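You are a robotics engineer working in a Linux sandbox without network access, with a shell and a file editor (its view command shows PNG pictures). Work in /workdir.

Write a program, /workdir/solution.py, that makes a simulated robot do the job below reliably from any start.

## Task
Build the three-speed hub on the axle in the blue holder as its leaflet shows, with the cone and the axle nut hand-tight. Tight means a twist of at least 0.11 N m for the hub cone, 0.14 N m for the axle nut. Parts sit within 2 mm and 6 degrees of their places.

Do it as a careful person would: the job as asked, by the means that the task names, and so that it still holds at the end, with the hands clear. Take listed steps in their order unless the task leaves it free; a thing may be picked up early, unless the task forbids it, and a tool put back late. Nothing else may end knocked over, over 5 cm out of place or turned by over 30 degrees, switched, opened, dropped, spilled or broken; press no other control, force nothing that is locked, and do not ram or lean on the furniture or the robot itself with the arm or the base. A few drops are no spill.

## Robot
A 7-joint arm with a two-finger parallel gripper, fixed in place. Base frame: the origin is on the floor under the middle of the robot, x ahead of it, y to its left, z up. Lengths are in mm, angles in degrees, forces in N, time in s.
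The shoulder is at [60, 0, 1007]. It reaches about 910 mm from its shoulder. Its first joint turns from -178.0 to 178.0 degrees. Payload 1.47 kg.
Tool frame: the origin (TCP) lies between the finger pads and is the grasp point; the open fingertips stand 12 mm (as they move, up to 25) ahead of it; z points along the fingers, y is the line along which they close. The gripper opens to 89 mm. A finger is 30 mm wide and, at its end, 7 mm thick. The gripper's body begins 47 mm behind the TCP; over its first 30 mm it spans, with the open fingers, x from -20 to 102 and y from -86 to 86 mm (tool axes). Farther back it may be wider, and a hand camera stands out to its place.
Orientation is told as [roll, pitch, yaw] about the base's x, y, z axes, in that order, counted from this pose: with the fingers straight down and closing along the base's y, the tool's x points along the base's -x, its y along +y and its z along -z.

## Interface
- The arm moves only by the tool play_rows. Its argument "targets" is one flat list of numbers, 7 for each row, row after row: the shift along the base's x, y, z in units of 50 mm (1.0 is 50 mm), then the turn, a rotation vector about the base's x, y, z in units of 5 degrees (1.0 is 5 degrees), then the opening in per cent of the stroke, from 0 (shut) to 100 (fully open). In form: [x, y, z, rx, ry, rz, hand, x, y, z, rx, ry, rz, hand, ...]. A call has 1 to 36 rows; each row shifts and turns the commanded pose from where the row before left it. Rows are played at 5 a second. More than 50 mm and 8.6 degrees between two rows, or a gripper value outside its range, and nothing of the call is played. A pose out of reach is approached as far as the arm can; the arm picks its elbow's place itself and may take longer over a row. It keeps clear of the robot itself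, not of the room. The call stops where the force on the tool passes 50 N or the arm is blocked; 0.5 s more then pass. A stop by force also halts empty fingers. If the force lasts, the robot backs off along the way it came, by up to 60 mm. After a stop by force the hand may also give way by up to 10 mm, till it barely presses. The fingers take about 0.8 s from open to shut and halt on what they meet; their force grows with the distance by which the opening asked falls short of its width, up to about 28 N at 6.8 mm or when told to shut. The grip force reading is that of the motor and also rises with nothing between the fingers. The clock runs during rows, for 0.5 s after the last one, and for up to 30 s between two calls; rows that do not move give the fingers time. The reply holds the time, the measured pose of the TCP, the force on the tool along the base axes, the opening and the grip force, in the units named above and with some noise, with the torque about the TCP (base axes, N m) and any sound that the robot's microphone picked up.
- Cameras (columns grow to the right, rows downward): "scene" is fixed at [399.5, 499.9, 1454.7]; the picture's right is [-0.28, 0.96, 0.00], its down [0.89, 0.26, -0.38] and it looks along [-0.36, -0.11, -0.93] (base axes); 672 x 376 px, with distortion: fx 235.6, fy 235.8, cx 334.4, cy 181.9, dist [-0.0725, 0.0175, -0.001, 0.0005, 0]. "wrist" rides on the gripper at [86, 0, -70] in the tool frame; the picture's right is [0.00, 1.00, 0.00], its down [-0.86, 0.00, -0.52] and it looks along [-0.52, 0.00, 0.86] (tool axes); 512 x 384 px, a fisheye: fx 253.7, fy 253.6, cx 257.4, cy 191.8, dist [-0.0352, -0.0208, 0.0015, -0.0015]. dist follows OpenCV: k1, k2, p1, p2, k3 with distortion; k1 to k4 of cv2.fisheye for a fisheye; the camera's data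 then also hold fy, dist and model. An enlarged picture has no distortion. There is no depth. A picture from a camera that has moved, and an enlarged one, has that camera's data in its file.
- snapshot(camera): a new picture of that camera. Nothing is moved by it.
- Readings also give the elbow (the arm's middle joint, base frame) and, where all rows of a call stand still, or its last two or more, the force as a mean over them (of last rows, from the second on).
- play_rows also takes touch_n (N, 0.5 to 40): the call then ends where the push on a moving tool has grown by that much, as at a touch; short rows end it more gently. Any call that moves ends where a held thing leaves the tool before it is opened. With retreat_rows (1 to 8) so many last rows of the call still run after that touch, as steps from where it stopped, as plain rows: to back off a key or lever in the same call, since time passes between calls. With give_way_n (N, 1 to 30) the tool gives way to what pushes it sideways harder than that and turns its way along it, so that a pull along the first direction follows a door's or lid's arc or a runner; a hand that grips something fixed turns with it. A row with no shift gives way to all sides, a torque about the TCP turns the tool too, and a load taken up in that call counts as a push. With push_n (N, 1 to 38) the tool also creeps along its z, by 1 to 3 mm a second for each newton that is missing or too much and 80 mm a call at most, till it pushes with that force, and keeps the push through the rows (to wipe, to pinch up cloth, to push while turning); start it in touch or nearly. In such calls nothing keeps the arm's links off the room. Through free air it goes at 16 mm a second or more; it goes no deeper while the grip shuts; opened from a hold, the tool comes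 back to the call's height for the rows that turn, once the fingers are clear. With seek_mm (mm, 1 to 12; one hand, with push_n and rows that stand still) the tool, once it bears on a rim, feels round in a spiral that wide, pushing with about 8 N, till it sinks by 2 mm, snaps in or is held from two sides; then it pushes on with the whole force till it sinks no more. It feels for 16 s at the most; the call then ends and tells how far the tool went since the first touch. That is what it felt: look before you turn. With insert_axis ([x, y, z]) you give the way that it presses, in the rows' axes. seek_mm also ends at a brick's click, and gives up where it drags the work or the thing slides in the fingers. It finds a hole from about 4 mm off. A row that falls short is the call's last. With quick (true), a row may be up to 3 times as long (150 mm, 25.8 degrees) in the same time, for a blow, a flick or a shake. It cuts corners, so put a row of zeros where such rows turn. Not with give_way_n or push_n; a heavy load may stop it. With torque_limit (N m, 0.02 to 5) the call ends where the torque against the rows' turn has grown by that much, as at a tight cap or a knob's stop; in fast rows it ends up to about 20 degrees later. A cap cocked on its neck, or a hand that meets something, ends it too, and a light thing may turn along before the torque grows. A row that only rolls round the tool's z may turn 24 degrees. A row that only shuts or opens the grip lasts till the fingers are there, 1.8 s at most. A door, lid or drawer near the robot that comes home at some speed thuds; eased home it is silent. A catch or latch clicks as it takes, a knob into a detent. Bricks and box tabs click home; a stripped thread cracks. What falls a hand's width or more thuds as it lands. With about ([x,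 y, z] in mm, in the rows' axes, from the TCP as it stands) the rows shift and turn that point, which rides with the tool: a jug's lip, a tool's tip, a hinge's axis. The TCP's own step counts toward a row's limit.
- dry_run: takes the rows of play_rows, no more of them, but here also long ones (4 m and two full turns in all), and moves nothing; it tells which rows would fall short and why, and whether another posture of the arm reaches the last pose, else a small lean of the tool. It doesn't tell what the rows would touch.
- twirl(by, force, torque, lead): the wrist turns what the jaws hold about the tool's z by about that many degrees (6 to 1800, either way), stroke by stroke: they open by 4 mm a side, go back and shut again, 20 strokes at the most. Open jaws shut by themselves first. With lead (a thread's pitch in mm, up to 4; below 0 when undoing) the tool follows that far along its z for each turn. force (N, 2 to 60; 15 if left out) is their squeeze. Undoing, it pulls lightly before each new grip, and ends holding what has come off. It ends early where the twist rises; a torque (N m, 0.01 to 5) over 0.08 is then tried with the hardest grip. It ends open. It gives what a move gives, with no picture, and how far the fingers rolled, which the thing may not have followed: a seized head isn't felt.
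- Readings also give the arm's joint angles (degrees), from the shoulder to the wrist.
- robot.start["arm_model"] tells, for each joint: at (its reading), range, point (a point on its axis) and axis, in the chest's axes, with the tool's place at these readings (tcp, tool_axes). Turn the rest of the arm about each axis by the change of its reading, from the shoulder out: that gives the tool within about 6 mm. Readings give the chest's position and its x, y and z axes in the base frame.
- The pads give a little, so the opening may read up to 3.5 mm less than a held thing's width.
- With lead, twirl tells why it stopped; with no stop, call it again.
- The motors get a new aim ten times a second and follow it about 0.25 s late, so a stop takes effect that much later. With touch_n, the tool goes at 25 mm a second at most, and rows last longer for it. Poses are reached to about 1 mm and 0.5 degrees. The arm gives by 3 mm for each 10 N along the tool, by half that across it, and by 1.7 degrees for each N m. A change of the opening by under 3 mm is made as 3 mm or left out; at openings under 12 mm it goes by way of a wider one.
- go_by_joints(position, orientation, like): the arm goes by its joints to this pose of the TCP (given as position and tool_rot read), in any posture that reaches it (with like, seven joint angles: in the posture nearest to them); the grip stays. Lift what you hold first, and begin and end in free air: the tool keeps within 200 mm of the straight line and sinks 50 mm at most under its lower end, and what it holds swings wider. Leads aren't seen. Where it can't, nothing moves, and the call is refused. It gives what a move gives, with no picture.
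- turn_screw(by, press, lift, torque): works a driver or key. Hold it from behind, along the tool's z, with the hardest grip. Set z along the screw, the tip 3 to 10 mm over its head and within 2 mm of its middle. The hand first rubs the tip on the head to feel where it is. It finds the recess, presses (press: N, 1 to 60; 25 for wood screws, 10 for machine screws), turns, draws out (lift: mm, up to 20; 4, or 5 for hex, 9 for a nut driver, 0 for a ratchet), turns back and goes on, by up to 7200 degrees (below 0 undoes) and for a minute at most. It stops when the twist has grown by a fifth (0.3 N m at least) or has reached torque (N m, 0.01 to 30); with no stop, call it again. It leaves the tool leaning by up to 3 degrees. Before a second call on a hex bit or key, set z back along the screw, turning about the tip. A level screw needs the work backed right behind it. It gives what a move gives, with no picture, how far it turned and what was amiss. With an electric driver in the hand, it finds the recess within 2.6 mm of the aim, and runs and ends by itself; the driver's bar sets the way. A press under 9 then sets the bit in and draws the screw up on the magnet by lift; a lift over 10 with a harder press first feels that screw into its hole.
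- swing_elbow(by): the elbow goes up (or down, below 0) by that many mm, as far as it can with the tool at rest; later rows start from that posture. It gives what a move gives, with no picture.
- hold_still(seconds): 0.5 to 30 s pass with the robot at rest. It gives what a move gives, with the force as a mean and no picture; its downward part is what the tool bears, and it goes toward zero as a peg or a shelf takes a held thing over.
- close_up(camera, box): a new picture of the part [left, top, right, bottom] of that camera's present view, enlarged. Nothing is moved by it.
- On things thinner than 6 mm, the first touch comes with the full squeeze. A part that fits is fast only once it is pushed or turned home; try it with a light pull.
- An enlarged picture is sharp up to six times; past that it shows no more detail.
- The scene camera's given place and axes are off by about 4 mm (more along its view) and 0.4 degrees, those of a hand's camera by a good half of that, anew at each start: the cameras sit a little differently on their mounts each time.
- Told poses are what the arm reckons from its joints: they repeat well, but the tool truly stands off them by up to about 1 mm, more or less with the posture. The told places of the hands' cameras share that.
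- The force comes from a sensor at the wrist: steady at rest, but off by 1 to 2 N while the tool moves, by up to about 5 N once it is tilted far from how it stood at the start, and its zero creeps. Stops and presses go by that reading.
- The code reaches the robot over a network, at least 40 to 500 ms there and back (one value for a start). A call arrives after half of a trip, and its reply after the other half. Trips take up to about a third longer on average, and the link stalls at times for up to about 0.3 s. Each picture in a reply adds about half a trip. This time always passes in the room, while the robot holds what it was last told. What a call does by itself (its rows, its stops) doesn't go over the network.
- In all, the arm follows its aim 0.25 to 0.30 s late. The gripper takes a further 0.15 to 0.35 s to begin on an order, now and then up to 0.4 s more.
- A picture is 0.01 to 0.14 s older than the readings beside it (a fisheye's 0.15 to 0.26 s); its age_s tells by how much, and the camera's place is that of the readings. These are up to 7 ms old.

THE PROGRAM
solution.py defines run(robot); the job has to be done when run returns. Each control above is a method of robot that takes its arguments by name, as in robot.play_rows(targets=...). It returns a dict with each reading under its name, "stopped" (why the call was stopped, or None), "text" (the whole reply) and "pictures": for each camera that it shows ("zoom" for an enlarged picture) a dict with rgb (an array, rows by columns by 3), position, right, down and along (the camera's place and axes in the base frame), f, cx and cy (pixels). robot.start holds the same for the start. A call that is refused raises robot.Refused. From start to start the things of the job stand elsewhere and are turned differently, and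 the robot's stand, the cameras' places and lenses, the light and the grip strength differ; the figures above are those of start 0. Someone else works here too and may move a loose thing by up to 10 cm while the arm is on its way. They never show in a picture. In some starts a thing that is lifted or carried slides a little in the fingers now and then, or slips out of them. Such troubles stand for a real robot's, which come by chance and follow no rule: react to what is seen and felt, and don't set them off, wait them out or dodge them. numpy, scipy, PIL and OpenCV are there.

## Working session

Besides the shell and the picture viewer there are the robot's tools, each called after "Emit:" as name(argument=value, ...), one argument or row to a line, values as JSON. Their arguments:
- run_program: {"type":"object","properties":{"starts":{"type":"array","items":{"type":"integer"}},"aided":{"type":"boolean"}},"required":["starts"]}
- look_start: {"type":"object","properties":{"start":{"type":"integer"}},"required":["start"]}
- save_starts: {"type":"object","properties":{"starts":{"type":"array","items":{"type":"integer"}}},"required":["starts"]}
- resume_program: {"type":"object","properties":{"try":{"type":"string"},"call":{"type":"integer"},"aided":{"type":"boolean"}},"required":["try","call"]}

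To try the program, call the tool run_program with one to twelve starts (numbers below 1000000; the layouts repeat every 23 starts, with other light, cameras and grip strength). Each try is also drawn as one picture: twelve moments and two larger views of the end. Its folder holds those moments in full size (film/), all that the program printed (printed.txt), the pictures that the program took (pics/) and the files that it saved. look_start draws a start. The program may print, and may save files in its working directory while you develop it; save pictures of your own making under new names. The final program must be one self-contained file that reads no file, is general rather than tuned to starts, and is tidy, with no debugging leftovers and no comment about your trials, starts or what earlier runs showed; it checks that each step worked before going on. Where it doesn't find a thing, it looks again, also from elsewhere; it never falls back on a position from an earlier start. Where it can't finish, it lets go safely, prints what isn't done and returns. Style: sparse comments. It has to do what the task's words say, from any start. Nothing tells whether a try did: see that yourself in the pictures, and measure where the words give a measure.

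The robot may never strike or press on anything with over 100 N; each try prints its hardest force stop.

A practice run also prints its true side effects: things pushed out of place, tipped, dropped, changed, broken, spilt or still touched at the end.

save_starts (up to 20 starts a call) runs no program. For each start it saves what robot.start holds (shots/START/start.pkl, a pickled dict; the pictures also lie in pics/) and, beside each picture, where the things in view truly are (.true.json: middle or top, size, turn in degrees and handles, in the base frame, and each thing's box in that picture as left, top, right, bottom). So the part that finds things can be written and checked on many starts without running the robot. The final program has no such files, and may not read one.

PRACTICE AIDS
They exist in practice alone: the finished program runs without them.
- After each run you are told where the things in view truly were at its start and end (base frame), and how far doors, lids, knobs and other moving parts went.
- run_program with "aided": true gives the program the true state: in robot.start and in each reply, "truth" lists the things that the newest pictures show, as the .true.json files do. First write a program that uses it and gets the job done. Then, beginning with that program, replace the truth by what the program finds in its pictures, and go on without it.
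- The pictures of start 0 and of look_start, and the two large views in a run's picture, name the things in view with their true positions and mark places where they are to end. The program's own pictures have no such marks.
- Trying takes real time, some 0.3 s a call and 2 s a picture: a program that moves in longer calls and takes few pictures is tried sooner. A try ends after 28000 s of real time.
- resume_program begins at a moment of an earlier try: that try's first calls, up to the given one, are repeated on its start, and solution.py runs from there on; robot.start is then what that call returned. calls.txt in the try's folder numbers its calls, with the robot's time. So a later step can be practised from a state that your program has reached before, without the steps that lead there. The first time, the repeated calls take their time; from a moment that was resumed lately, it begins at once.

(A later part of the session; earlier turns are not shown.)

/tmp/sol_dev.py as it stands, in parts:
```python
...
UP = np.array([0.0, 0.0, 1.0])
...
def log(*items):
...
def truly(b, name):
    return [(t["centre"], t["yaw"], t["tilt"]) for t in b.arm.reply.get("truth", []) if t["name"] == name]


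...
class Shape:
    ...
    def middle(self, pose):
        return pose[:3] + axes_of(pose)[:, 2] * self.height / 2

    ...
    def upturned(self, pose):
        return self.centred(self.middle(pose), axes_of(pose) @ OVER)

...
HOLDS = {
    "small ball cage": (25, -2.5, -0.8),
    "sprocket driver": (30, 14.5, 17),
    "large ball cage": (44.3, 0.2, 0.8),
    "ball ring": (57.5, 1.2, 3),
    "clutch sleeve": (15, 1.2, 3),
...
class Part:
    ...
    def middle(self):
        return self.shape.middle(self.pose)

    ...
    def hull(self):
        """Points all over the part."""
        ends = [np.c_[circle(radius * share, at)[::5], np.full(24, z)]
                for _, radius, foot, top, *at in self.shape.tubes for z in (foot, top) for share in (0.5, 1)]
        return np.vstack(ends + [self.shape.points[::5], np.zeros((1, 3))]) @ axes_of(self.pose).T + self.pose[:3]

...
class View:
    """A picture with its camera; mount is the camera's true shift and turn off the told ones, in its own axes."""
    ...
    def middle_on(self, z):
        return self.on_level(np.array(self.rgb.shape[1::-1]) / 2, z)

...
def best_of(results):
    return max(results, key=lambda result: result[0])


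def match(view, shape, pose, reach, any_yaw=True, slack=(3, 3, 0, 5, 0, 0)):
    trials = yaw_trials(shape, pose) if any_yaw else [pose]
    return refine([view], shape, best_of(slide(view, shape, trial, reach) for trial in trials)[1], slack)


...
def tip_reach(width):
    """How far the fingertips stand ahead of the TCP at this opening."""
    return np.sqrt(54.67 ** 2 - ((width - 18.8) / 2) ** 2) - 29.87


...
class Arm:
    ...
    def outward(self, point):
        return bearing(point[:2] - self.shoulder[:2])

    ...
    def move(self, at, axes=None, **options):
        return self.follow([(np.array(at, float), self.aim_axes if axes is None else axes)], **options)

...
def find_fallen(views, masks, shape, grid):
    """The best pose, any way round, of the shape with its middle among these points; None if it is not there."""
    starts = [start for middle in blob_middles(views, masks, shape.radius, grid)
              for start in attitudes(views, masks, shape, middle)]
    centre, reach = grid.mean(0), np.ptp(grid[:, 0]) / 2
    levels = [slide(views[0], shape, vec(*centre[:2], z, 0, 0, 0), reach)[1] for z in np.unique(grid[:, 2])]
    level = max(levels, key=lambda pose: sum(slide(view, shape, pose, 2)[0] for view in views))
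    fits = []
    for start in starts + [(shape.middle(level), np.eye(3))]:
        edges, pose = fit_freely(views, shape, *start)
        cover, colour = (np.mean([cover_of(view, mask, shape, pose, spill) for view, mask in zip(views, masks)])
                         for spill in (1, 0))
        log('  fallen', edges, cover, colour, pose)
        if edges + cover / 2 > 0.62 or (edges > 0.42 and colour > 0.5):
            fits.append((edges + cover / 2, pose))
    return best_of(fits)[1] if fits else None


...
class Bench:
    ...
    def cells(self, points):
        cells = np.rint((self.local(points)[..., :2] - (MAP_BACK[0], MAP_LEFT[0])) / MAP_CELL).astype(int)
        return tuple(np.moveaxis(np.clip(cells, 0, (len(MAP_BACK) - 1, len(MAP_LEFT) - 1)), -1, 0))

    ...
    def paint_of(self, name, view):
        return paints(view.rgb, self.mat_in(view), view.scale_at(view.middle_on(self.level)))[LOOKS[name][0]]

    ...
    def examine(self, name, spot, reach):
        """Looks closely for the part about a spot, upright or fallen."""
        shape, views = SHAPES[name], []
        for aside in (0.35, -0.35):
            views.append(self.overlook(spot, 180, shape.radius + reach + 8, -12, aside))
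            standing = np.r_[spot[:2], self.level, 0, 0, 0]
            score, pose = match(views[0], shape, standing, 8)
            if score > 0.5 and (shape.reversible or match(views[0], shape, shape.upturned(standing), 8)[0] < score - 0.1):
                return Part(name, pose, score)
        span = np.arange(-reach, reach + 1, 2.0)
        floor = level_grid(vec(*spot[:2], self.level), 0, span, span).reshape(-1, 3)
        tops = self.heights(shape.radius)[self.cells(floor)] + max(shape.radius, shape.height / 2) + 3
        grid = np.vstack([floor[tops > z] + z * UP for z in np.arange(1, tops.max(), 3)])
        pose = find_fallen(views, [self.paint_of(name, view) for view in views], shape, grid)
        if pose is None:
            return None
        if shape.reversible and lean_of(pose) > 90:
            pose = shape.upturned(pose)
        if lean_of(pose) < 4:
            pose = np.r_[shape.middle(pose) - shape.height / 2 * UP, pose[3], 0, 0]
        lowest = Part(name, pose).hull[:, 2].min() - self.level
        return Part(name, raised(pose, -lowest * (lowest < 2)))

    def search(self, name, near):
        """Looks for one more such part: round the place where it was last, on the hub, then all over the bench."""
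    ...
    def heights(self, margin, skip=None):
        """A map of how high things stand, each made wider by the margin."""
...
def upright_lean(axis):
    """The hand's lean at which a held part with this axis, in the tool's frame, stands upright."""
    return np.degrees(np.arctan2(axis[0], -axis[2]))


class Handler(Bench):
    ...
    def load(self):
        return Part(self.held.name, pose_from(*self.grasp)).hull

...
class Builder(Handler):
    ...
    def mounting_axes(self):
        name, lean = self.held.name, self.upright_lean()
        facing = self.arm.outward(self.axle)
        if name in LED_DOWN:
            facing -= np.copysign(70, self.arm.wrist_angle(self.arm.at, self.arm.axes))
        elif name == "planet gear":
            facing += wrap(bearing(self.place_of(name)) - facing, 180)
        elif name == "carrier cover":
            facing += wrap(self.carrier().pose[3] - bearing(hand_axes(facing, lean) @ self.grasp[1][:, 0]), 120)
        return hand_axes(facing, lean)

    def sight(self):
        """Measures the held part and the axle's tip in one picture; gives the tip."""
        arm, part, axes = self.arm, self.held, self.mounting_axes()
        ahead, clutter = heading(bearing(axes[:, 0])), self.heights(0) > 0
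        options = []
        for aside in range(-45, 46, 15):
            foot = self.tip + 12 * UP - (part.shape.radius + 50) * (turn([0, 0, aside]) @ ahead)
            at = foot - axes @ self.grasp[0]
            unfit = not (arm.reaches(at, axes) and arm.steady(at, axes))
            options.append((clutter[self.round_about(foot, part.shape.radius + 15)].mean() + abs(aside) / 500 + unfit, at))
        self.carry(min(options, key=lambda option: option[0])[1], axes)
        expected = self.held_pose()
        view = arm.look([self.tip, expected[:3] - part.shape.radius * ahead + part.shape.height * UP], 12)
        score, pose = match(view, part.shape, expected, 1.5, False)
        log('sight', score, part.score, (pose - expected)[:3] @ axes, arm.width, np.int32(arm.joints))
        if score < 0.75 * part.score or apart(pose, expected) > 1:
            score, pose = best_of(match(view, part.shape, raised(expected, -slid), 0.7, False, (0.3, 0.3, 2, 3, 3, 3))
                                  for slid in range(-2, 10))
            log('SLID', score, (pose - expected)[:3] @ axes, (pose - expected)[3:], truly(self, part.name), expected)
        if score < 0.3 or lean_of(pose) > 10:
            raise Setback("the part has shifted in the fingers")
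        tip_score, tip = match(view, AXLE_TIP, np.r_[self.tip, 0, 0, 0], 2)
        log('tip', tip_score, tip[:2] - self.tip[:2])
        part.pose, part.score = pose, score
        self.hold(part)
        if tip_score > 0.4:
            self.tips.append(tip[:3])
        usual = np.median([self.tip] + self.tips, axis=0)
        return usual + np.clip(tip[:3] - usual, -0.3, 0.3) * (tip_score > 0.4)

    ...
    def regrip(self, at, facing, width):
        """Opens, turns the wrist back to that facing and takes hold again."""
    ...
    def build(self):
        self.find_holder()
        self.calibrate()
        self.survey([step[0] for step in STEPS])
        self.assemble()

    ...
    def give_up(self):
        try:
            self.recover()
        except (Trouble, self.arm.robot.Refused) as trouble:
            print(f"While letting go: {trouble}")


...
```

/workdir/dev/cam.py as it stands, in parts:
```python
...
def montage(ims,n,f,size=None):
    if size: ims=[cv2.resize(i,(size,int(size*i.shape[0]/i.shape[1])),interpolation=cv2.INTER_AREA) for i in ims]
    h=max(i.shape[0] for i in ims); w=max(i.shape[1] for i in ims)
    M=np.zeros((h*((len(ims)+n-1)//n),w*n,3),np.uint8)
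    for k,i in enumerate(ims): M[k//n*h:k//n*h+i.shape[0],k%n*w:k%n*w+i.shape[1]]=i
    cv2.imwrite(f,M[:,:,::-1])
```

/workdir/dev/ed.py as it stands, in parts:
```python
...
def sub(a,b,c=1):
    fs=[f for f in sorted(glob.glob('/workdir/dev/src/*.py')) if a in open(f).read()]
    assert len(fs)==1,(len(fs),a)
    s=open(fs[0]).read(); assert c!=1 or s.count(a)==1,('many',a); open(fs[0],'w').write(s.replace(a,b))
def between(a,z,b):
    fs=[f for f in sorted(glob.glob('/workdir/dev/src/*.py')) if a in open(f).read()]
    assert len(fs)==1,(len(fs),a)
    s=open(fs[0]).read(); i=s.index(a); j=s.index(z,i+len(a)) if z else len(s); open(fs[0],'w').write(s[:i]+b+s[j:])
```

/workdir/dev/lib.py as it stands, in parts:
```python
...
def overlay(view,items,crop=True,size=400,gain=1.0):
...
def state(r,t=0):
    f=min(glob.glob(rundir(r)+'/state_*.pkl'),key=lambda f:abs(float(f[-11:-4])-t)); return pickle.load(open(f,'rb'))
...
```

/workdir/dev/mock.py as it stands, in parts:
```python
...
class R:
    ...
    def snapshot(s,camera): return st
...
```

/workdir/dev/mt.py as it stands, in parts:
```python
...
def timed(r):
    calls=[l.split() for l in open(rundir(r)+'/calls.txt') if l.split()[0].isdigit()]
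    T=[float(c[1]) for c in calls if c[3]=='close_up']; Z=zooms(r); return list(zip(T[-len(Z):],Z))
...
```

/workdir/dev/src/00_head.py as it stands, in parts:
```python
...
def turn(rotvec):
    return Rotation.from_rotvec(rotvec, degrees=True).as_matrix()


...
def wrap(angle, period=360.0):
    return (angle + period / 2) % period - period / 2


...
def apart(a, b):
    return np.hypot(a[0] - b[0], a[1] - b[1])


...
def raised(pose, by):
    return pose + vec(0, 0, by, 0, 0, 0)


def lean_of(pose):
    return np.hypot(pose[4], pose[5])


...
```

```bash
cd /workdir/dev; cat mock.py ed.py lg.sh resume.py lib.py mt.py build.py; ls ../runs | tail -20
```

```text
"""Offline smoke test: ideal arm, perception stubbed. python3 mock.py RUN [odd]"""
from lib import *
import sol_dev as S, os
os.chdir('/tmp')
r=sys.argv[1]; n=int(rundir(r).split('start')[-1]); st=pickle.load(open(f'/workdir/shots/{n%23}/start.pkl','rb')); Z=zooms(r)
class R:
    class Refused(Exception): pass
    def __init__(s):
        s.start=st; s.at=np.array(st['position'],float); s.ax=hand_axes(180); s.w=88.; s.t=0; s.calls=0; s.tw=0; s.b=None; s.low=99
        v=View(st['pictures']['wrist']); s.cp=(v.eye-s.at)@s.ax; s.cf=s.ax.T@v.axes; s.pic=load(Z[8])
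    def rep(s,stop=None):
        s.calls+=1
        return {'position':s.at.tolist(),'tool_rot':Rotation.from_matrix(s.ax@hand_axes(180).T).as_euler('xyz',degrees=True),'force':[0,0,0],'ft_torque':[0,0,s.tw],'grip_width':s.w,'grip_force':0,'joint angles':[0]*7,'stopped':stop,'time':s.t}
    def play_rows(s,targets,**o):
        rows=np.reshape(targets,(-1,7)); assert len(rows)<=36 and np.isfinite(rows).all()
        for x in rows:
            assert np.linalg.norm(x[:3])<=1 and np.linalg.norm(x[3:6])<=1.72
            s.at=s.at+50*x[:3]; s.ax=turn(5*x[3:6])@s.ax; s.t+=.2; w=x[6]*.888
            if s.b and not s.b.arm.reaches(s.at,s.ax,0): print('unreachable',s.name,s.at,s.b.arm.stretch(s.at,s.ax),s.b.arm.wrist_angle(s.at,s.ax))
        s.t+=.7; s.w=max(w,s.pw) if w<s.pw-8 else w; s.tw=(s.tw+.03)*(w<s.pw-8)
        return s.rep('torque' if 'torque_limit' in o else None)
    def close_up(s,camera,box):
        A=s.ax@s.cf; return {'pictures':{'zoom':dict(s.pic,position=s.at+s.ax@s.cp,right=A[:,0],down=A[:,1],along=A[:,2])}}
    def snapshot(s,camera): return st
rb=R(); rb.pw=0; b=Builder(rb); s,a=state(r); P=lambda p: p and Part(p[0],np.array(p[1]),p[2])
b.__dict__.update(s); b.fixtures=np.float32(b.fixtures); b.loose=[P(p) for p in b.loose]; b.stack=[]; rb.b=b; rb.name=''
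real=S.match; S.match=lambda v,sh,p,*a:(0.7,np.array(p,float)); S.checkpoint=lambda b:0
pk=Handler.pick
def pick(self,part,*w): rb.pw=grip_width(part); rb.name=part.name; return pk(self,part,*w)
Handler.pick=pick
S.paints0=S.paints; S.paints=lambda *a:{k:np.ones_like(v) for k,v in S.paints0(*a).items()}
if len(sys.argv)>2:
    rng=np.random.default_rng(int(sys.argv[2]))
    for p in b.loose:
        if p.name in ON_PEGS or p.name in('large ball cage','hub shell'): continue
        p.pose=p.shape.centred(p.middle,turn((rng.choice([90,180]) if p.name=='hub cone' else 180 if not p.shape.reversible else 90 if p.shape.radius<12 else 20)*heading(rng.uniform(0,360)))); p.pose=raised(p.pose,b.level-p.hull[:,2].min())
    sd=Handler.set_down
    def set_down(self):
        rb.part=self.held; t=lean_of(self.held.pose); l=np.degrees(np.arcsin(self.arm.axes[2,0])); sd(self); print(' ',rb.part.name,'tilt %.0f -> %.0f lean %.0f -> %.0f'%(t,lean_of(rb.part.pose),l,np.degrees(np.arcsin(self.arm.axes[2,0]))))
    def search(self,name,near):
        p=rb.part; t=lean_of(p.pose); t=min(t,180-t) if p.shape.reversible else t
        t2=0 if t<(78 if p.shape.radius>12 else 35 if name=='hub cone' else 55) else 90 if p.shape.radius<12 and t<115 else 180
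        p.pose=p.shape.centred(p.middle,turn(t2*heading(bearing(p.pose[4:])))); p.pose=raised(p.pose,b.level-p.hull[:,2].min()); return p
    Handler.set_down=set_down; Handler.search=search
t0=time.time(); b.assemble(); print('ok',rb.calls,'calls',round(rb.t),'s sim',round(time.time()-t0),'s cpu')
import glob
def sub(a,b,c=1):
    fs=[f for f in sorted(glob.glob('/workdir/dev/src/*.py')) if a in open(f).read()]
    assert len(fs)==1,(len(fs),a)
    s=open(fs[0]).read(); assert c!=1 or s.count(a)==1,('many',a); open(fs[0],'w').write(s.replace(a,b))
def between(a,z,b):
    fs=[f for f in sorted(glob.glob('/workdir/dev/src/*.py')) if a in open(f).read()]
    assert len(fs)==1,(len(fs),a)
    s=open(fs[0]).read(); i=s.index(a); j=s.index(z,i+len(a)) if z else len(s); open(fs[0],'w').write(s[:i]+b+s[j:])
#!/bin/bash
# lg.sh RUN regex
for d in /workdir/runs/$1*; do echo "== $(basename $d)"; grep -E "$2" $d/log.txt | sed -E 's/; the commanded pose.*(t=[0-9.]+)$/ \1/; s/([0-9]\.[0-9])0/\1/g; s/\.0([] ])/\1/g' | cut -c1-${3:-170}; done
"""python3 resume.py RUN TIME [test.py]: builds solution.py that goes on from a checkpoint; prints the call number"""
import sys,glob,pickle,zlib,base64
from build import source
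d=sorted(glob.glob('/workdir/runs/'+sys.argv[1]+'*'))[-1]; t=float(sys.argv[2])
f=min(glob.glob(d+'/state_*.pkl'),key=lambda f:abs(float(f[-11:-4])-t)); t=float(f[-11:-4])
calls=[l.split() for l in open(d+'/calls.txt') if l.split()[0].isdigit()]
print(d.split('/')[-1],min((c for c in calls if c[3] not in('close_up','snapshot')),key=lambda c:abs(float(c[1])-t)),t)
blob=base64.b64encode(zlib.compress(open(f,'rb').read()))
open('/workdir/solution.py','w').write(source()+f'''

def restore(robot):
    import pickle,zlib,base64
    robot.start['pictures']=robot.snapshot(camera='wrist')['pictures']
    b=Builder(robot); s,a=pickle.loads(zlib.decompress(base64.b64decode({blob})))
    P=lambda p: p and Part(p[0],np.array(p[1]),p[2])
    b.__dict__.update(s); b.arm.__dict__.update(a); b.fixtures=np.float32(b.fixtures)
    b.loose=[P(p) for p in b.loose]; b.stack=[P(p) for p in b.stack]; b.held=P(b.held)
    return b

def run(robot):
    b=restore(robot)
    try:
        if b.held: b.recover()
        last=b.last_seen
        if last is not None and apart(last,b.axle)>1: b.stack.append(b.fit(*STEPS[len(b.stack)]))
        b.assemble(); print('done')
    except Trouble as t: print('Stopped',t)

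'''+''.join(open(f).read() for f in sys.argv[3:]))
import sys, glob, time, pickle, json
sys.path.insert(0,'/workdir/dev')
from build import source
open('/tmp/sol_dev.py','w').write(source())
sys.path.insert(0,'/tmp')
sys.dont_write_bytecode=True
from sol_dev import *
from cam import load, montage
np.set_printoptions(precision=2,suppress=True,linewidth=160)
def overlay(view,items,crop=True,size=400,gain=1.0):
    P=[view.outline(s,p)[1] for s,p in items]; A=np.vstack(P)
    if crop and len(A):
        c=(A.min(0)+A.max(0))/2; h=(A.max(0)-A.min(0)).max()/2*1.12+4
    else: c=np.array(view.rgb.shape[1::-1])/2; h=c[0]
    k=size/(2*h); M=np.array([[k,0,size/2-k*c[0]],[0,k,size/2-k*c[1]]])
    im=cv2.warpAffine((255*(view.rgb/255.)**(1/gain)).astype('u1'),M,(size,size),flags=cv2.INTER_CUBIC)
    for px,col in zip(P,[(255,0,0),(0,255,255),(255,255,0),(255,0,255)]*20):
        for u,v in px@M[:,:2].T+M[:,2]: cv2.circle(im,(int(u*16),int(v*16)),10,col,-1,cv2.LINE_AA,4)
    return im[::-1,::-1].copy()
def label(im,t):
    cv2.putText(im,t,(3,14),cv2.FONT_HERSHEY_SIMPLEX,.45,(255,255,0),1,cv2.LINE_AA); return im
def close(V,sh,poses,sig):
    t=n=0
    for v,p in zip(V,poses):
        _,px,nr=v.outline(sh,p); sc=v.scale_at(p[:3]); g,w=v.nearest_edges(px,nr,max(2,2.5*sig*sc)); t+=(w*np.exp(-(g/sc/sig)**2)).sum(); n+=len(g)
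    return t/n
def descend(f,a,steps,fixed=()):
    a=np.array(a,float); b=f(a)
    for st in steps:
        for i in range(len(a)):
            if i in fixed: continue
            for sg in (1,-1):
                for _ in range(4):
                    c=a.copy(); c[i]+=sg*st; s=f(c)
                    if s>b: a,b=c,s
                    else: break
    return a,b
import re
def rundir(r): return sorted(glob.glob('/workdir/runs/'+r+'*'))[-1]
def state(r,t=0):
    f=min(glob.glob(rundir(r)+'/state_*.pkl'),key=lambda f:abs(float(f[-11:-4])-t)); return pickle.load(open(f,'rb'))
def zooms(r): return sorted(glob.glob(rundir(r)+'/pics/*zoom.png'),key=lambda f:int(f.split('/')[-1].split('_')[0]))
def views(r,sl,m=None):
    m=state(r)[1]['mount'] if m is None else m
    return [View(load(f),m) for f in zooms(r)[sl]]
"""mt.py RUN T0 T1 [cols size]: montage of the zoom pictures taken between two times"""
from lib import *
def timed(r):
    calls=[l.split() for l in open(rundir(r)+'/calls.txt') if l.split()[0].isdigit()]
    T=[float(c[1]) for c in calls if c[3]=='close_up']; Z=zooms(r); return list(zip(T[-len(Z):],Z))
if __name__=='__main__':
    ims=[]
    for t,f in timed(sys.argv[1]):
        if float(sys.argv[2])<=t<=float(sys.argv[3]):
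            im=load(f)['rgb'][::-1,::-1].copy(); cv2.putText(im,str(t),(5,30),0,1,(255,255,0),2); ims.append(im)
    montage(ims,int((sys.argv[4:]+[6])[0]),'/tmp/a.png',int((sys.argv[5:]+[280])[0]))
import glob,sys
def source(extra=()):
    return ''.join(open(f).read() for f in sorted(glob.glob('/workdir/dev/src/*.py')))+''.join('\n\n'+open('/workdir/dev/'+f).read() for f in extra)
if __name__=='__main__':
    open('/workdir/solution.py','w').write(source(sys.argv[1:]).rstrip()+'\n')
015_start6
016_start6
017_start6
018_start6
019_start20
020_start20
021_start20
022_start20
023_start1
023_start20
023_start5
023_start6
024_start20
025_start1
025_start5
025_start6
026_start5
027_start1
027_start2
027_start6
```

```bash
cd /workdir/dev; python3 - <<'E'
from ed import *
sub("self.upright_lean()","upright_lean(self.grasp[1][:, 2])")
E
(timeout 500 python3 mock.py 027_start2 2>&1 | tail -15) & (timeout 500 python3 mock.py 027_start6 1 2>&1 | tail -50 > /tmp/m6.txt); wait; cat /tmp/m6.txt; nproc
```

```text
unreachable small ball cage [ 438.2  -56.  1153.6] 498.63759680535804 171.57522775517293
unreachable small ball cage [ 438.64  -51.19 1142.18] 489.5290282839505 164.9793940662858
The hub cone stands a twist of 0.18 N m.
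The axle nut stands a twist of 0.21 N m.
ok 358 calls 732 s sim 12 s cpu
unreachable small ball cage [ 393.1   32.  1157.3] 473.93326063976787 -174.47850678025497
unreachable small ball cage [ 391.16   53.75 1137.52] 457.8591239292441 -163.37257519255496
  sprocket driver tilt 180 -> 84 lean 60 -> -36
  sprocket driver tilt 180 -> 84 lean 60 -> -36
  sprocket driver tilt 180 -> 84 lean 60 -> -36
  sprocket driver tilt 180 -> 84 lean 60 -> -36
  sprocket driver tilt 180 -> 84 lean 60 -> -36
  sprocket driver tilt 180 -> 84 lean 60 -> -36
Traceback (most recent call last):
  File "/workdir/dev/mock.py", line 45, in <module>
    t0=time.time(); b.assemble(); print('ok',rb.calls,'calls',round(rb.t),'s sim',round(time.time()-t0),'s cpu')
                    ~~~~~~~~~~^^
  File "/tmp/sol_dev.py", line 1636, in assemble
    self.stack.append(self.fit(*step))
                      ~~~~~~~~^^^^^^^
  File "/tmp/sol_dev.py", line 1613, in fit
    self.fetch(name, *(([38], 60) if name in LED_DOWN else ([0],)))
    ~~~~~~~~~~^^^^^^^^^^^^^^^^^^^^^^^^^^^^^^^^^^^^^^^^^^^^^^^^^^^^^
  File "/tmp/sol_dev.py", line 1390, in fetch
    raise Trouble(f"the {name} cannot be stood upright within reach")
sol_dev.Trouble: the sprocket driver cannot be stood upright within reach
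2
```

```bash
cd /workdir/dev; python3 build.py
```

```text
(no output)
```

Emit:
run_program(
  starts=[26],
)

```text
start 26: the program ran to its end; ended at 1206 s after 603 calls; force stops 0; side effects: none; picture: runs/028_start26/film.png
truly, at the start (base frame, mm): small ball cage middle [442.0, 428.0, 761.0], turned -92.0 degrees; sprocket driver middle [560.0, 537.0, 753.0], turned -176.0 degrees; large ball cage middle [487.0, 217.0, 743.0], turned 39.0 degrees; ball ring middle [617.0, 320.0, 747.0], turned 108.0 degrees; clutch sleeve middle [548.0, 386.0, 745.0], turned 175.0 degrees; sliding clutch middle [702.0, 375.0, 744.0], turned -112.0 degrees; planet carrier middle [693.0, 453.0, 751.0], turned 1.0 degrees; planet gear middle [446.0, 26.0, 744.0], turned 152.0 degrees; planet gear middle [380.0, 240.0, 744.0], turned 3.0 degrees; planet gear middle [529.0, -18.0, 744.0], turned -179.0 degrees; gear ring middle [600.0, 58.0, 746.0], turned -39.0 degrees; carrier cover middle [695.0, 225.0, 745.0], turned -67.0 degrees; thrust washer middle [439.0, 336.0, 760.0], turned -92.0 degrees; hub shell middle [453.0, 100.0, 774.0], turned -25.0 degrees; small ball cage middle [440.0, 382.0, 761.0], turned -92.0 degrees; lock washer middle [437.0, 290.0, 760.0], turned -92.0 degrees
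truly, at the end (base frame, mm): sprocket driver middle [590.0, 185.0, 795.0], turned 152.0 degrees; hub shell middle [590.0, 185.0, 835.0], turned -20.0 degrees; small ball cage middle [590.0, 185.0, 862.0], turned -125.0 degrees; lock washer middle [590.0, 185.0, 878.0], turned -163.0 degrees; hub cone middle [590.0, 185.0, 869.0], turned -100.0 degrees; axle nut middle [590.0, 185.0, 883.0], turned 151.0 degrees; hub leaflet middle [839.0, 185.0, 873.0], turned -90.0 degrees; long peg board middle [440.0, 359.0, 751.0], turned -92.0 degrees
The hub cone stands a twist of 0.19 N m.
The axle nut stands a twist of 0.21 N m.
The hub is built; the cone and the axle nut are tight.
```

```bash
cd /workdir/dev; ./lg.sh 028 'SETBACK|SLID|touch|fed|inspect|stroke|regrip|set down|fly failed|examine|STEP' 150 | head -120
```

```text
== 028_start26
STEP 0 small ball cage t=55.8
fed True [-0.05 -0.64 83.5] [-0.06 -0.24] -0.8 [-0.3 0.2 0.3] t 99.5
inspect small ball cage 0.79 0.8 [0.08 0.22 0.32 0 -0.2 0.99] []
STEP 1 sprocket driver t=103.9
set down [528.24 495.87 781.59] 6 6 [0.06 0.63 -0.39] [33 51 19 75 -20 50 10]
fed True [0.51 -0.1 66.1] [0.8 -0.04] -0.7 [0.6 -0.5 -1.4] t 158.8
inspect sprocket driver 0.62 1 [0.25 -0.25 -0.32 12.42 0.12 -0.18] []
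STEP 2 large ball cage t=163.6
fed True [0.11 -0.46 54.65] [0.35 0.04] -0.65 [-0.1 -0.4 2.3] t 199.9
inspect large ball cage 0.6 0.71 [0.43 -0.32 -0.34 0 -0.13 0.08] []
STEP 3 ball ring t=208.3
fed True [0.1 -0.28 51.61] [0.4 0.1] -0.29 [-0.3 -0.2 2.6] t 238.8
inspect ball ring 0.62 1 [0.64 0.1 -0.27 0 -0.01 -0.1] []
STEP 4 clutch sleeve t=247.1
fed True [0.31 0.12 78.69] [0.33 0.21] -2 [-0.6 -0.7 2.1] t 277.6
inspect clutch sleeve 0.7 0.99 [0.1 -0.38 0.14 0 0.24 0.07] []
STEP 5 sliding clutch t=282.2
set down [659.32 338.03 770.19] 23.94 23.94 [0.28 0.17 0.01] [25 45 7 90 -38 27 61]
fed True [-0.09 -0.21 79.78] [0.1 0.1] -0.9 [-0.4 0 0] t 333.7
inspect sliding clutch 0.62 1 [-0.53 -0.44 -0.09 19.45 -1.12 1.62] []
STEP 6 planet carrier t=338.4
set down [629.8 388.46 768.17] 24.09 24.09 [-0.5 0.64 -0.17] [15 47 20 94 -36 19 24]
fed True [0.13 -0.52 86.1] [0.2 -0.51] -0.6 [0 0.1 0.4] t 394.8
inspect planet carrier 0.6 0.99 [0.45 -0.29 0.2 15.01 0.09 -0.08] []
STEP 7 sun gear t=399.3
fed True [-0.1 -0.1 108.27] [0.08 -0.1] -0.76 [0.1 -0.4 0.9] t 424.8
inspect sun gear 0.34 1 [-0.81 -0.69 -0.37 15.19 -0.35 0.18] []
STEP 8 planet gear t=429.0
fed True [15.28 1.95 101.6] [0.54 -0.33] -0.44 [-0.1 0.2 0.7] t 454.7
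inspect planet gear 0.39 1 [0.12 0.08 0.71 19.84 -0.14 1.24] []
STEP 9 planet gear t=459.1
fed True [-9.53 10.73 102.07] [0.24 0.02] 0.16 [0.3 0.1 0.4] t 493.7
inspect planet gear 0.39 1 [-0.95 0.09 0.75 7.78 -1.45 0.36] []
STEP 10 planet gear t=506.2
SLID 0.36 [-1.16 0.21 0.79] [-0.15 0.21 0.25] [] [538.99 161.56 903.84 76.8 -0.08 0.15]
fed True [-5.44 -14.54 100.03] [-0.17 -0.11] -1.04 [0.1 0.1 1.1] t 535.6
inspect planet gear 0.51 1 [-0.05 0.1 0.56 0.6 1.09 0.3] []
STEP 11 gear ring t=543.8
fed True [-0.22 -0.59 90.78] [-0.32 -0.28] 0.3 [-0.2 0 0.2] t 572.9
inspect gear ring 0.51 1 [0.09 -0.39 0.91 0 -0.04 0.06] []
STEP 12 carrier cover t=577.5
fed True [0.13 -0.35 106.29] [0.12 -0.13] 0.9 [-0.5 -0.2 -0.1] t 604.0
inspect carrier cover 0.64 0.95 [0.5 0.14 0.78 10.1 -0.07 0.14] []
STEP 13 thrust washer t=609.1
fed True [0.2 -0.25 113.42] [0.02 0.06] 0.12 [-0.4 0.3 0.7] t 637.4
inspect thrust washer 0.7 0.99 [-0.34 -0.46 0.37 0 -0.29 0.68] []
STEP 14 hub shell t=641.7
fed True [-0.04 -0.65 61.23] [0.14 -0.32] -0.18 [-0.8 -0.2 -0.5] t 670.4
inspect hub shell 0.65 0.98 [0.95 -0.21 0.28 0 0.13 -0.16] []
STEP 15 small ball cage t=675.3
fed True [-0.23 0.18 132.49] [0.11 0.09] -0.21 [-0.4 0.1 0.4] t 698.4
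inspect small ball cage 0.55 0.85 [-1.01 -1.05 -1.39 0 0.59 -2.31] []
STEP 16 hub cone t=702.4
fed True [-0.04 -0.44 125.11] [-0.01 -0.35] -0.56 [-1.1 -0.3 0.5] t 724.7
inspect hub cone 0.56 1 [0.28 -0.18 3.83 0 0.44 -1.28] []
regrip [-0.16 -0.56 0.03] 22.9 28.2 -0.02 -0.02 [-2.4 -1.7 1]
stroke False 239.7 0.02 [-2.6 -2.4 0.7] []
regrip [-0.26 -0.46 0.13] 22.9 27.5 -0.01 -0.02 [-2.4 -2.3 0.9]
stroke False 240 0.01 [-1.3 -2.6 0.5] []
regrip [-0.16 -0.46 -0.17] 22.9 28.4 -0.01 0 [-2 -1.8 0.2]
stroke False 240.1 0 [-1.4 -3.3 0.3] []
regrip [0.24 -0.46 0.23] 22.9 27.6 -0.01 -0.02 [-1 -0.8 0.4]
stroke False 239.8 -0.01 [-0.3 -0.2 0.7] []
regrip [-0.36 -0.36 -0.07] 22.9 28.3 -0.02 0 [-2.8 -2.1 1.6]
stroke True 101.2 -0.09 [-1.4 -0.2 0.6] []
regrip [0.34 0.54 0.43] 22.9 27.7 -0.01 -0.01 [-1.2 0.3 1]
stroke True 14.6 0.17 [-0.3 -0.2 0.6] []
regrip [-0.06 -0.26 -0.37] 22.9 28.1 -0.01 -0.01 [-1.1 0.1 0.7]
stroke True 17.5 0.18 [-0.3 -0.2 0.4] []
inspect hub cone 0.51 1 [-0.02 -0.29 0.41 0 -0.62 -0.38] []
STEP 17 lock washer t=866.2
fed True [-0.47 -0.59 140.51] [-0.21 -0.16] -0.2 [0 0.1 0.2] t 888.9
inspect lock washer 0.62 0.81 [-0.54 -0.81 0.28 0 -1.16 0.36] []
STEP 18 axle nut t=893.1
SLID 0.61 [-1.26 -0.11 1.35] [-0.03 -0.64 2.06] [] [534.63 166.27 904.6 109.9 -0.1 0.29]
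touch 3.63 -0.1 [-1.4 -1.2 3.1]
fed True [-1.27 -1.02 145.23] [-0.94 -0.97] 0.03 [-0.4 0 0.7] t 923.5
inspect axle nut 0.62 1 [-0.51 -0.49 6.21 49.7 -0.23 0.89] []
regrip [-0.64 -0.06 -0.49] 16.7 28.1 -0.01 0.01 [-1.7 -0.7 0.7]
stroke True 235.8 0.01 [-0.2 -1.4 0.8] []
regrip [0.26 0.04 -0.29] 16.7 28 -0.02 -0.03 [0.1 -0.9 0.6]
stroke False 17.8 0 [0.1 -0.2 0.6] []
regrip [-0.24 -0.06 -0.09] 16.7 27.6 -0.02 -0.03 [-1 -0.2 0.5]
stroke False 239.8 -0.01 [-0.1 0.4 0.5] []
regrip [-0.64 0.14 0.01] 16.7 28 -0.01 -0.02 [-2.2 -0.8 0.5]
stroke False 240.3 0 [-1.7 -2.3 1.5] []
regrip [0.26 -0.96 -0.29] 16.7 27.9 -0.01 -0.02 [-1.1 -0.7 0.3]
stroke False 239.8 0 [-1.5 3 0.3] []
regrip [-0.34 0.04 -0.29] 16.7 27.9 0 -0.01 [-1.5 -0.6 0.4]
stroke True 229.4 0.03 [-1.5 -1.1 0.2] []
regrip [-0.04 -0.16 -0.29] 16.7 28 -0.01 -0.01 [-2.3 0.7 0.7]
stroke False 17.9 0 [-0.2 0 0.7] []
regrip [-0.34 -0.16 -0.09] 16.7 27.6 -0.01 0 [-2.6 -0.5 0.7]
stroke False 240.1 0.01 [-2.9 -0.6 0.4] []
regrip [-0.14 -0.46 -0.09] 16.7 27.8 -0.01 -0.01 [-1.5 -0.2 0.6]
stroke False 240.2 -0.01 [-1.3 2.7 0.8] []
regrip [-0.34 -0.56 -0.09] 16.7 27.5 -0.01 -0.01 [-2 -0.1 0.6]
stroke False 240.2 -0.03 [0.7 0.4 0.9] []
regrip [-0.44 -0.36 -0.19] 17.2 27.9 -0.02 -0.01 [-2.7 -0.9 1.2]
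stroke True 182.4 -0.05 [-2.5 0.4 0.7] []
regrip [0.16 0.04 -1.09] 17.2 27.6 -0.02 -0.01 [-1.1 0.7 0.6]
stroke True 47.9 0.09 [0.6 -1.5 0.8] []
regrip [-0.24 0.04 0.01] 17.2 27.4 -0.02 0 [-1.5 0.4 1.2]
stroke True 8.4 0.19 [-0.4 0 0.6] []
inspect axle nut 0.45 1 [-1.11 -0.65 -0.39 31.74 0.53 -1.19] []
```

View /workdir/runs/028_start26/film.png

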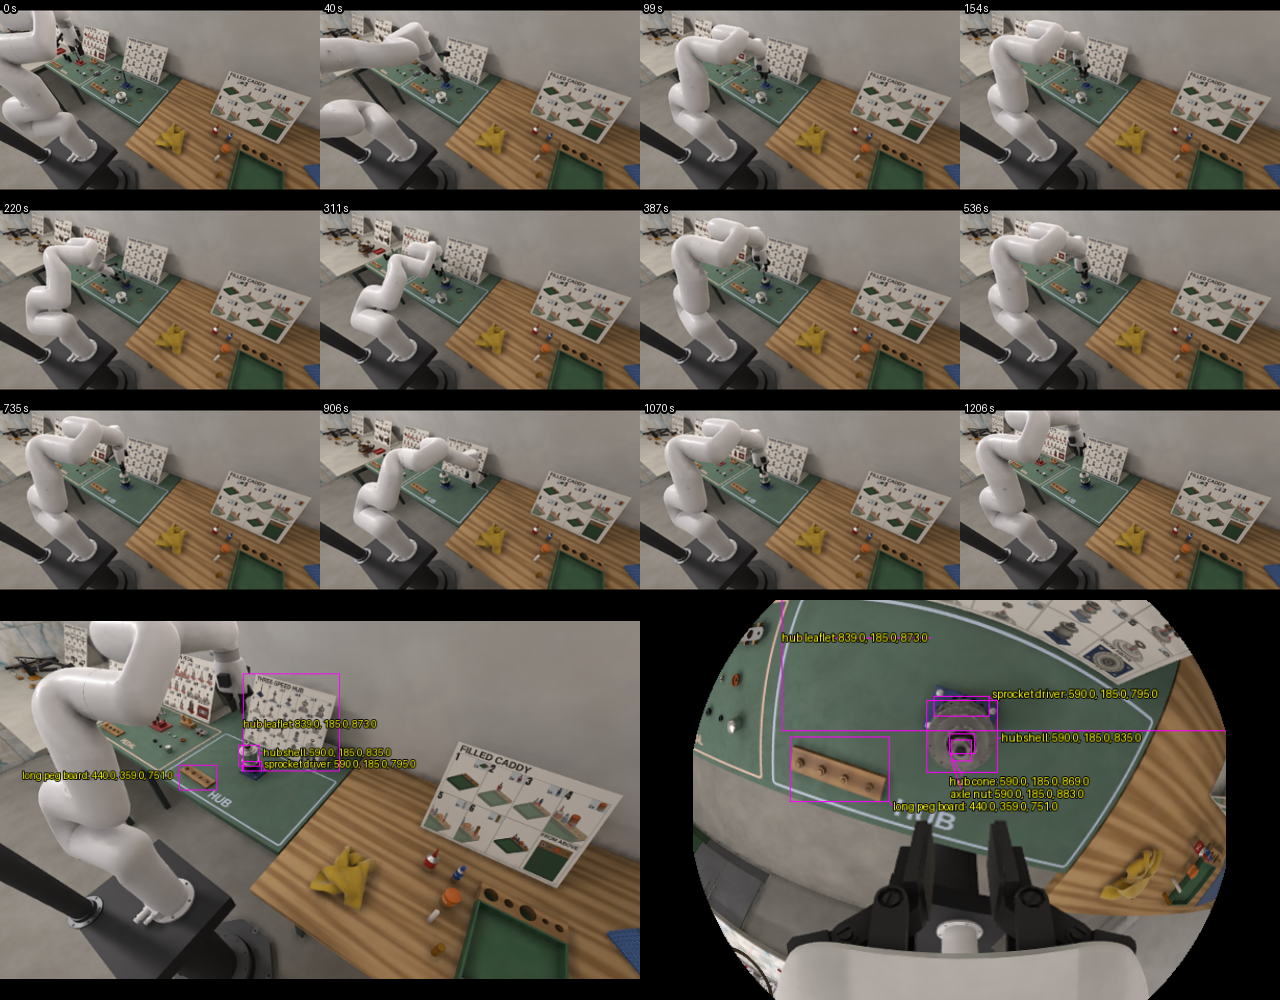

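```bash
cd /workdir/dev; grep -E "twist|stroke" ../runs/028_start26/log.txt | awk '{ if ($1=="twist") printf "%s/%s ", $2,$3; else print "| "$2,$3}'; grep -E "^(near|shut|sight|tip)" ../runs/028_start26/log.txt | sed -E 's/([0-9]\.[0-9])0/\1/g' | grep -E "sight" | cut -c1-100; tail -30 ../runs/028_start26/calls.txt | cut -c1-150
```

```text
| False 239.70
| False 240.00
| False 240.10
| False 239.80
| True 101.20
0.09/22.90 0.11/22.90 0.14/22.90 0.15/22.90 0.18/22.90 | True 14.60
0.14/22.90 0.10/22.90 0.11/22.90 0.13/22.90 0.14/22.90 0.19/22.90 | True 17.50
| True 235.80
0.02/16.70 0.03/16.70 0.02/16.70 0.03/16.70 0.02/16.70 0.02/16.70 | False 17.80
| False 239.80
| False 240.30
| False 239.80
| True 229.40
0.02/16.70 0.01/16.70 0.01/16.70 0.01/16.70 0.00/16.70 0.01/16.70 | False 17.90
| False 240.10
| False 240.20
| False 240.20
| True 182.40
0.05/17.20 0.05/17.20 0.06/17.20 0.09/17.20 0.06/17.20 0.06/17.20 0.09/17.20 0.07/17.20 0.10/17.20 0.09/17.20 0.09/17.20 0.08/17.20 0.14/17.20 0.11/17.20 0.09/17.20 0.11/17.20 | True 47.90
0.20/17.20 0.18/17.20 0.21/17.20 | True 8.40
sight 0.64 0.62 [-0.02 0.02 0.0] 24.9 [6 8 13 114 -2 58 1]
sight 0.54 0.5 [0.11 -0.03 0.0] 29.7 [3 2 15 118 0 59 0]
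sight 0.75 0.76 [0.05 -0.41 0.04] 44.4 [22 10 18 116 -47 64 116]
sight 0.59 0.6 [-0.05 -0.41 -0.04] 57.6 [32 16 10 107 -45 66 115]
sight 0.63 0.71 [0.15 -0.3 0.0] 14.7 [-2 9 22 112 -4 58 3]
sight 0.53 0.59 [-0.14 -0.21 0.0] 34.1 [-9 8 29 114 -5 58 3]
sight 0.56 0.56 [0.11 0.18 0.0] 49.5 [-10 6 31 117 -4 57 2]
sight 0.49 0.53 [-0.0 -0.25 -0.0] 14.7 [-12 10 34 112 -7 59 5]
sight 0.57 0.59 [0.1 0.19 -0.0] 13.6 [-9 10 31 112 -6 59 14]
sight 0.57 0.48 [-0.62 0.22 -0.0] 13.6 [-2 12 27 109 -7 59 78]
sight 0.34 0.6 [-0.44 0.25 -0.0] 13.6 [3 9 15 112 -2 58 -49]
sight 0.43 0.4 [0.06 0.06 0.0] 49.5 [10 5 8 117 -1 57 0]
sight 0.6 0.6 [-0.22 0.06 -0.0] 20.0 [21 8 2 112 0 59 36]
sight 0.63 0.64 [0.29 0.01 -0.0] 22.0 [18 8 0 114 0 57 0]
sight 0.52 0.58 [-0.52 0.14 -0.0] 35.6 [16 0 2 112 0 66 0]
sight 0.61 0.6 [-0.37 -0.21 0.0] 24.9 [18 8 1 114 0 57 0]
sight 0.59 0.61 [-0.05 0.05 -0.0] 22.9 [17 7 1 113 0 58 0]
sight 0.57 0.57 [0.15 -0.03 -0.0] 20.0 [19 8 0 113 0 57 0]
sight 0.55 0.76 [-0.01 -0.2 -0.0] 16.7 [21 8 -2 112 0 59 0]
574 1173.6 s play_rows
575 1175.2 s play_rows
576 1176.1 s play_rows
577 1176.9 s play_rows
578 1177.7 s play_rows
579 1178.6 s play_rows
580 1179.4 s play_rows
581 1180.3 s play_rows
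582 1181.1 s play_rows
583 1182.0 s play_rows
584 1182.8 s play_rows
585 1183.7 s play_rows
586 1184.5 s play_rows
587 1185.3 s play_rows
588 1186.2 s play_rows
589 1187.0 s play_rows
590 1187.8 s play_rows
591 1188.7 s play_rows
592 1190.5 s play_rows
593 1193.1 s play_rows
594 1194.2 s play_rows
595 1196.0 s play_rows
596 1196.8 s play_rows
597 1197.7 s play_rows
598 1198.5 s play_rows
599 1200.2 s play_rows
600 1201.4 s play_rows
601 1203.9 s play_rows
602 1204.0 s close_up
603 1205.7 s play_rows
```

```bash
cd /workdir/dev; cat x9.py | head -40; grep -nE "SETBACK|examine|STEP 1[5-8]" ../runs/027_start6/log.txt | cut -c1-140 | head -30; python3 mt.py 027_start6 795 830 5 300
```

```text
from mt import *
PT=Shape([(circle(1,at),21.75) for at in PINS],[(0,2.03,14.5,20.6,*at) for at in PINS],fold=3,spacing=0.25)
for r in ['024','026','027_start1','027_start2','027_start6']:
    steps={int(l.split()[1]):float(l.split('t=')[-1]) for l in open(rundir(r)+'/log.txt') if l.startswith('STEP')}; Z=timed(r); out=[]
    for k in range(7,13):
        s,a=state(r,steps[k]); f=min(Z,key=lambda z:abs(z[0]-steps[k]-.3))[1]; v=View(load(f),a['mount'])
        v.screens.append(screen_of(np.r_[s['axle'],0,0,0],(0,4.9,40,151)))
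        c=np.array(s['stack'][6][1]); c[4:]=0
        R=[slide(v,PT,c+vec(0,0,0,y,0,0),0.5) for y in np.arange(-60,60,2.)]; sc=np.array([x[0] for x in R]); i=sc.argmax()
        second=max(sc[j] for j in range(60) if abs(wrap(2*(j-i),120))>7)
        e,p=refine([v],PT,R[i][1],(.3,.3,0,5,0,0)); out.append('%.1f(%.2f/%.2f)'%(p[3]-c[3],sc[i],second))
    print(r,*out)
116:SETBACK the part is not where it was [-209.16 -81.65 65.85] 38.70 None t=546.6
156:STEP 15 small ball cage t=753.7
164:STEP 16 hub cone t=786.7
168:SETBACK the part slipped from the fingers [-83.79 -78.01 125.20] 12.00 stopped in row 6: the held thing left the tool; the commanded pos
206:SETBACK the part does not go on [-3.29 0.49 190.00] 22.70 None t=948.4
```

View /tmp/a.png

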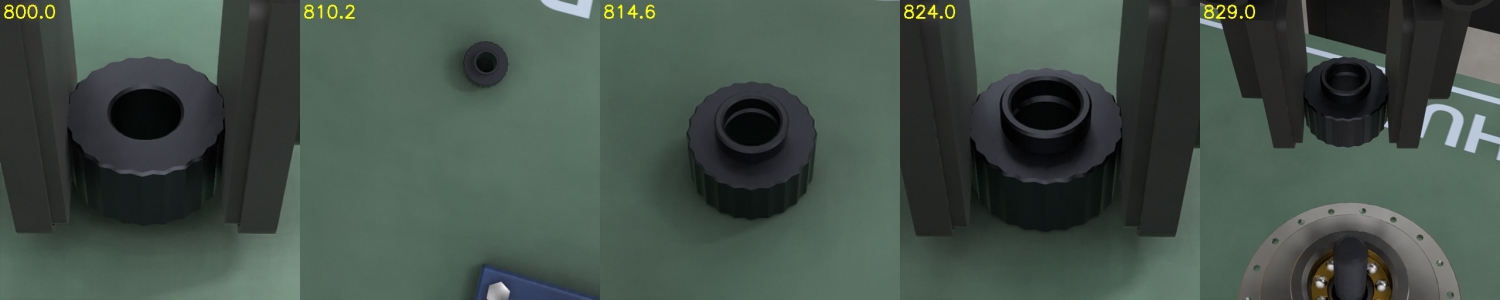

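```bash
cd /workdir/dev; cat > x10.py <<'E'
from mt import *
import sol_dev as S, os
S.log=lambda *a: print(*[np.round(x,2) if not isinstance(x,str) and x is not None else x for x in a])
r='027_start6'; s,a=state(r,786); Z=dict(timed(r)); V=[View(load(Z[t]),a['mount']) for t in (814.6,810.2)]
class R: start=pickle.load(open('/workdir/shots/6/start.pkl','rb'))
b=Builder(R); P=lambda p: p and Part(p[0],np.array(p[1]),p[2])
b.__dict__.update(s); b.fixtures=np.float32(b.fixtures); b.loose=[P(p) for p in b.loose if p[0]!='hub cone']; b.stack=[P(p) for p in b.stack]
seq=iter([V[1],V[0],V[1]]*5)
b.overlook=lambda *a: next(seq)
t=time.time(); p=b.search('hub cone',V[0].middle_on(745)); print(p.pose,time.time()-t)
st=np.r_[p.middle[:2],b.level,0,0,0]; print(match(V[0],p.shape,st,8)[0],match(V[0],p.shape,p.shape.upturned(st),8)[0])
montage([overlay(v,[(p.shape,p.pose)]) for v in V],2,'/tmp/a.png',300)
E
python3 x10.py
```

```text
  fallen 0.64 0.85 0.93 [412.78 114.49 735.9    0.    -1.14  -1.23]
  fallen 0.33 0.9 0.94 [404.1  114.11 741.6  -15.38  -4.28  67.71]
  fallen 0.32 0.9 0.94 [404.26 113.51 741.88  21.52 -10.26  67.75]
  fallen 0.65 0.84 0.92 [412.65 114.86 754.57  25.03 174.59  38.76]
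  fallen 0.21 0.86 0.91 [ 412.66  108.99  750.     28.07 -139.17  -37.23]
  fallen 0.2 0.9 0.95 [ 419.69  113.59  746.81  161.63  -18.09 -111.41]
  fallen 0.55 0.8 0.89 [413.86 114.6  738.25   0.    -0.12   0.22]
  fallen 0.37 0.79 0.86 [417.43 115.06 741.44 -10.7    2.28 -22.58]
  fallen 0.18 0.59 0.8 [417.47 121.31 755.36 -18.26  77.45  26.88]
  fallen 0.65 0.84 0.92 [412.74 114.85 754.68   1.2  178.84   1.87]
  fallen 0.2 0.88 0.92 [416.67 121.64 751.65 -56.87 109.41 -58.65]
  fallen 0.18 0.88 0.93 [418.22 120.88 750.21 -97.32  88.59 -79.53]
  fallen 0.59 0.84 0.92 [413.29 114.6  737.08  -0.    -0.1    0.16]
examine [413.29 114.53 747.05] [412.74 114.85 754.52   1.2  178.84   1.87]
[412.74 114.85 754.52   1.2  178.84   1.87] 1.9096722602844238
0.5618774890899658 0.638278603553772
```

```bash
cd /workdir/dev; python3 - <<'E'
from ed import *
sub('''    """The best pose, any way round, of the shape with its middle among these points; None if it is not there."""''','''    """The (merit, pose) of each way in which the shape may lie with its middle among these points."""''')
sub("    return best_of(fits)[1] if fits else None\n","    return fits\n")
between("        pose = find_fallen(views,","    def search(",'''        parts = []
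        for merit, pose in find_fallen(views, [self.paint_of(name, view) for view in views], shape, grid):
            if shape.reversible and lean_of(pose) > 90:
                pose = shape.upturned(pose)
            if lean_of(pose) < 4:
                pose = np.r_[shape.middle(pose) - shape.height / 2 * UP, pose[3], 0, 0]
            lowest = Part(name, pose).hull[:, 2].min() - self.level
            unsupported = max(0, -lowest - 1, lowest - supports[self.cells(shape.middle(pose))] - 1)
            if unsupported < 5:
                parts.append(Part(name, raised(pose, -lowest * (lowest < 2)), merit - 0.04 * unsupported))
        return max(parts, key=lambda part: part.score, default=None)

''')
sub("        tops = self.heights(shape.radius)[self.cells(floor)] +","        supports = self.heights(shape.radius)\n        tops = supports[self.cells(floor)] +")
between("            score, pose = best_of(match(view, part.shape, raised(expected, -slid)","        if score < 0.3 or lean_of",'''            slid = best_of(match(view, part.shape, raised(expected, -drop), 0.7, False, (0.1, 0.1, 2, 3, 3, 3))
                           for drop in range(-1, 10))
            log('SLID', slid[0], (slid[1] - expected)[:3] @ axes, (slid[1] - expected)[3:], truly(self, part.name), expected)
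            if slid[0] > score + (0.1 if apart(pose, expected) < 0.8 else -0.03):
                score, pose = slid
''')
E
cat > t_undo.py <<'E'
def run(robot):
    b = Builder(robot)
    try:
        b.build()
    except Trouble as t:
        print('Stopped', t)
        return b.give_up()
    arm = b.arm
    for part, floor in ((b.stack[-1], 139.8), (b.stack[-3], 130.5)):
        width = HOLDS[part.name][0]
        at = np.r_[np.median([b.tip] + b.tips, axis=0)[:2], b.level + floor + tip_reach(width)]
        start = arm.outward(at)
        slack = b.regrip(at, start + wrap(part.pose[3] + 30 - start, 60), width)
        for k in range(14):
            arm.move(arm.aim, turn([0, 0, 2 if k < 10 else 15]) @ arm.aim_axes, rest=2)
            tw = arm.twist - slack
            t = robot.snapshot(camera='wrist').get('truth', [])
            log('undo', part.name, tw, [(x['name'], x['yaw']) for x in t if x['name'] in ('hub cone', 'axle nut')])
E
python3 x10.py | tail -2; python3 mock.py 028 | tail -1; python3 build.py t_undo.py
```

```text
[412.74 114.85 754.52   1.2  178.84   1.87] 1.857940435409546
0.5618774890899658 0.638278603553772
ok 339 calls 689 s sim 9 s cpu
```

Emit:
run_program(
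  starts=[6],
  aided=true,
)

```text
start 6: the program ran to its end; ended at 1416 s after 625 calls; force stops 0; side effects: hub cone is still touched; picture: runs/029_start6/film.png
truly, at the start (base frame, mm): small ball cage middle [362.0, 403.0, 761.0], turned -94.0 degrees; sprocket driver middle [494.0, 493.0, 753.0], turned 12.0 degrees; large ball cage middle [386.0, 193.0, 743.0], turned -82.0 degrees; ball ring middle [539.0, 315.0, 747.0], turned 139.0 degrees; clutch sleeve middle [483.0, 54.0, 745.0], turned 73.0 degrees; sliding clutch middle [636.0, 466.0, 744.0], turned -93.0 degrees; planet carrier middle [385.0, 478.0, 751.0], turned 64.0 degrees; sun gear middle [619.0, 271.0, 744.0], turned -4.0 degrees; planet gear middle [465.0, 121.0, 744.0], turned -59.0 degrees; planet gear middle [459.0, 219.0, 744.0], turned -132.0 degrees; planet gear middle [332.0, 104.0, 744.0], turned -125.0 degrees; gear ring middle [468.0, -28.0, 746.0], turned 75.0 degrees; carrier cover middle [408.0, 103.0, 745.0], turned -130.0 degrees; thrust washer middle [355.0, 311.0, 760.0], turned -94.0 degrees; hub shell middle [576.0, -72.0, 774.0], turned -136.0 degrees; small ball cage middle [358.0, 357.0, 761.0], turned -94.0 degrees
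truly, at the end (base frame, mm): sprocket driver middle [540.0, 185.0, 795.0], turned -16.0 degrees; hub shell middle [539.0, 185.0, 835.0], turned -107.0 degrees; small ball cage middle [540.0, 185.0, 862.0], turned -122.0 degrees; lock washer middle [540.0, 186.0, 878.0], turned -70.0 degrees; hub cone middle [540.0, 185.0, 870.0], turned -43.0 degrees; axle nut middle [540.0, 185.0, 883.0], turned -13.0 degrees; hub leaflet middle [769.0, 227.0, 873.0], turned -90.0 degrees; long peg board middle [357.0, 334.0, 751.0], turned -94.0 degrees
The hub cone stands a twist of 0.17 N m.
The axle nut stands a twist of 0.21 N m.
```

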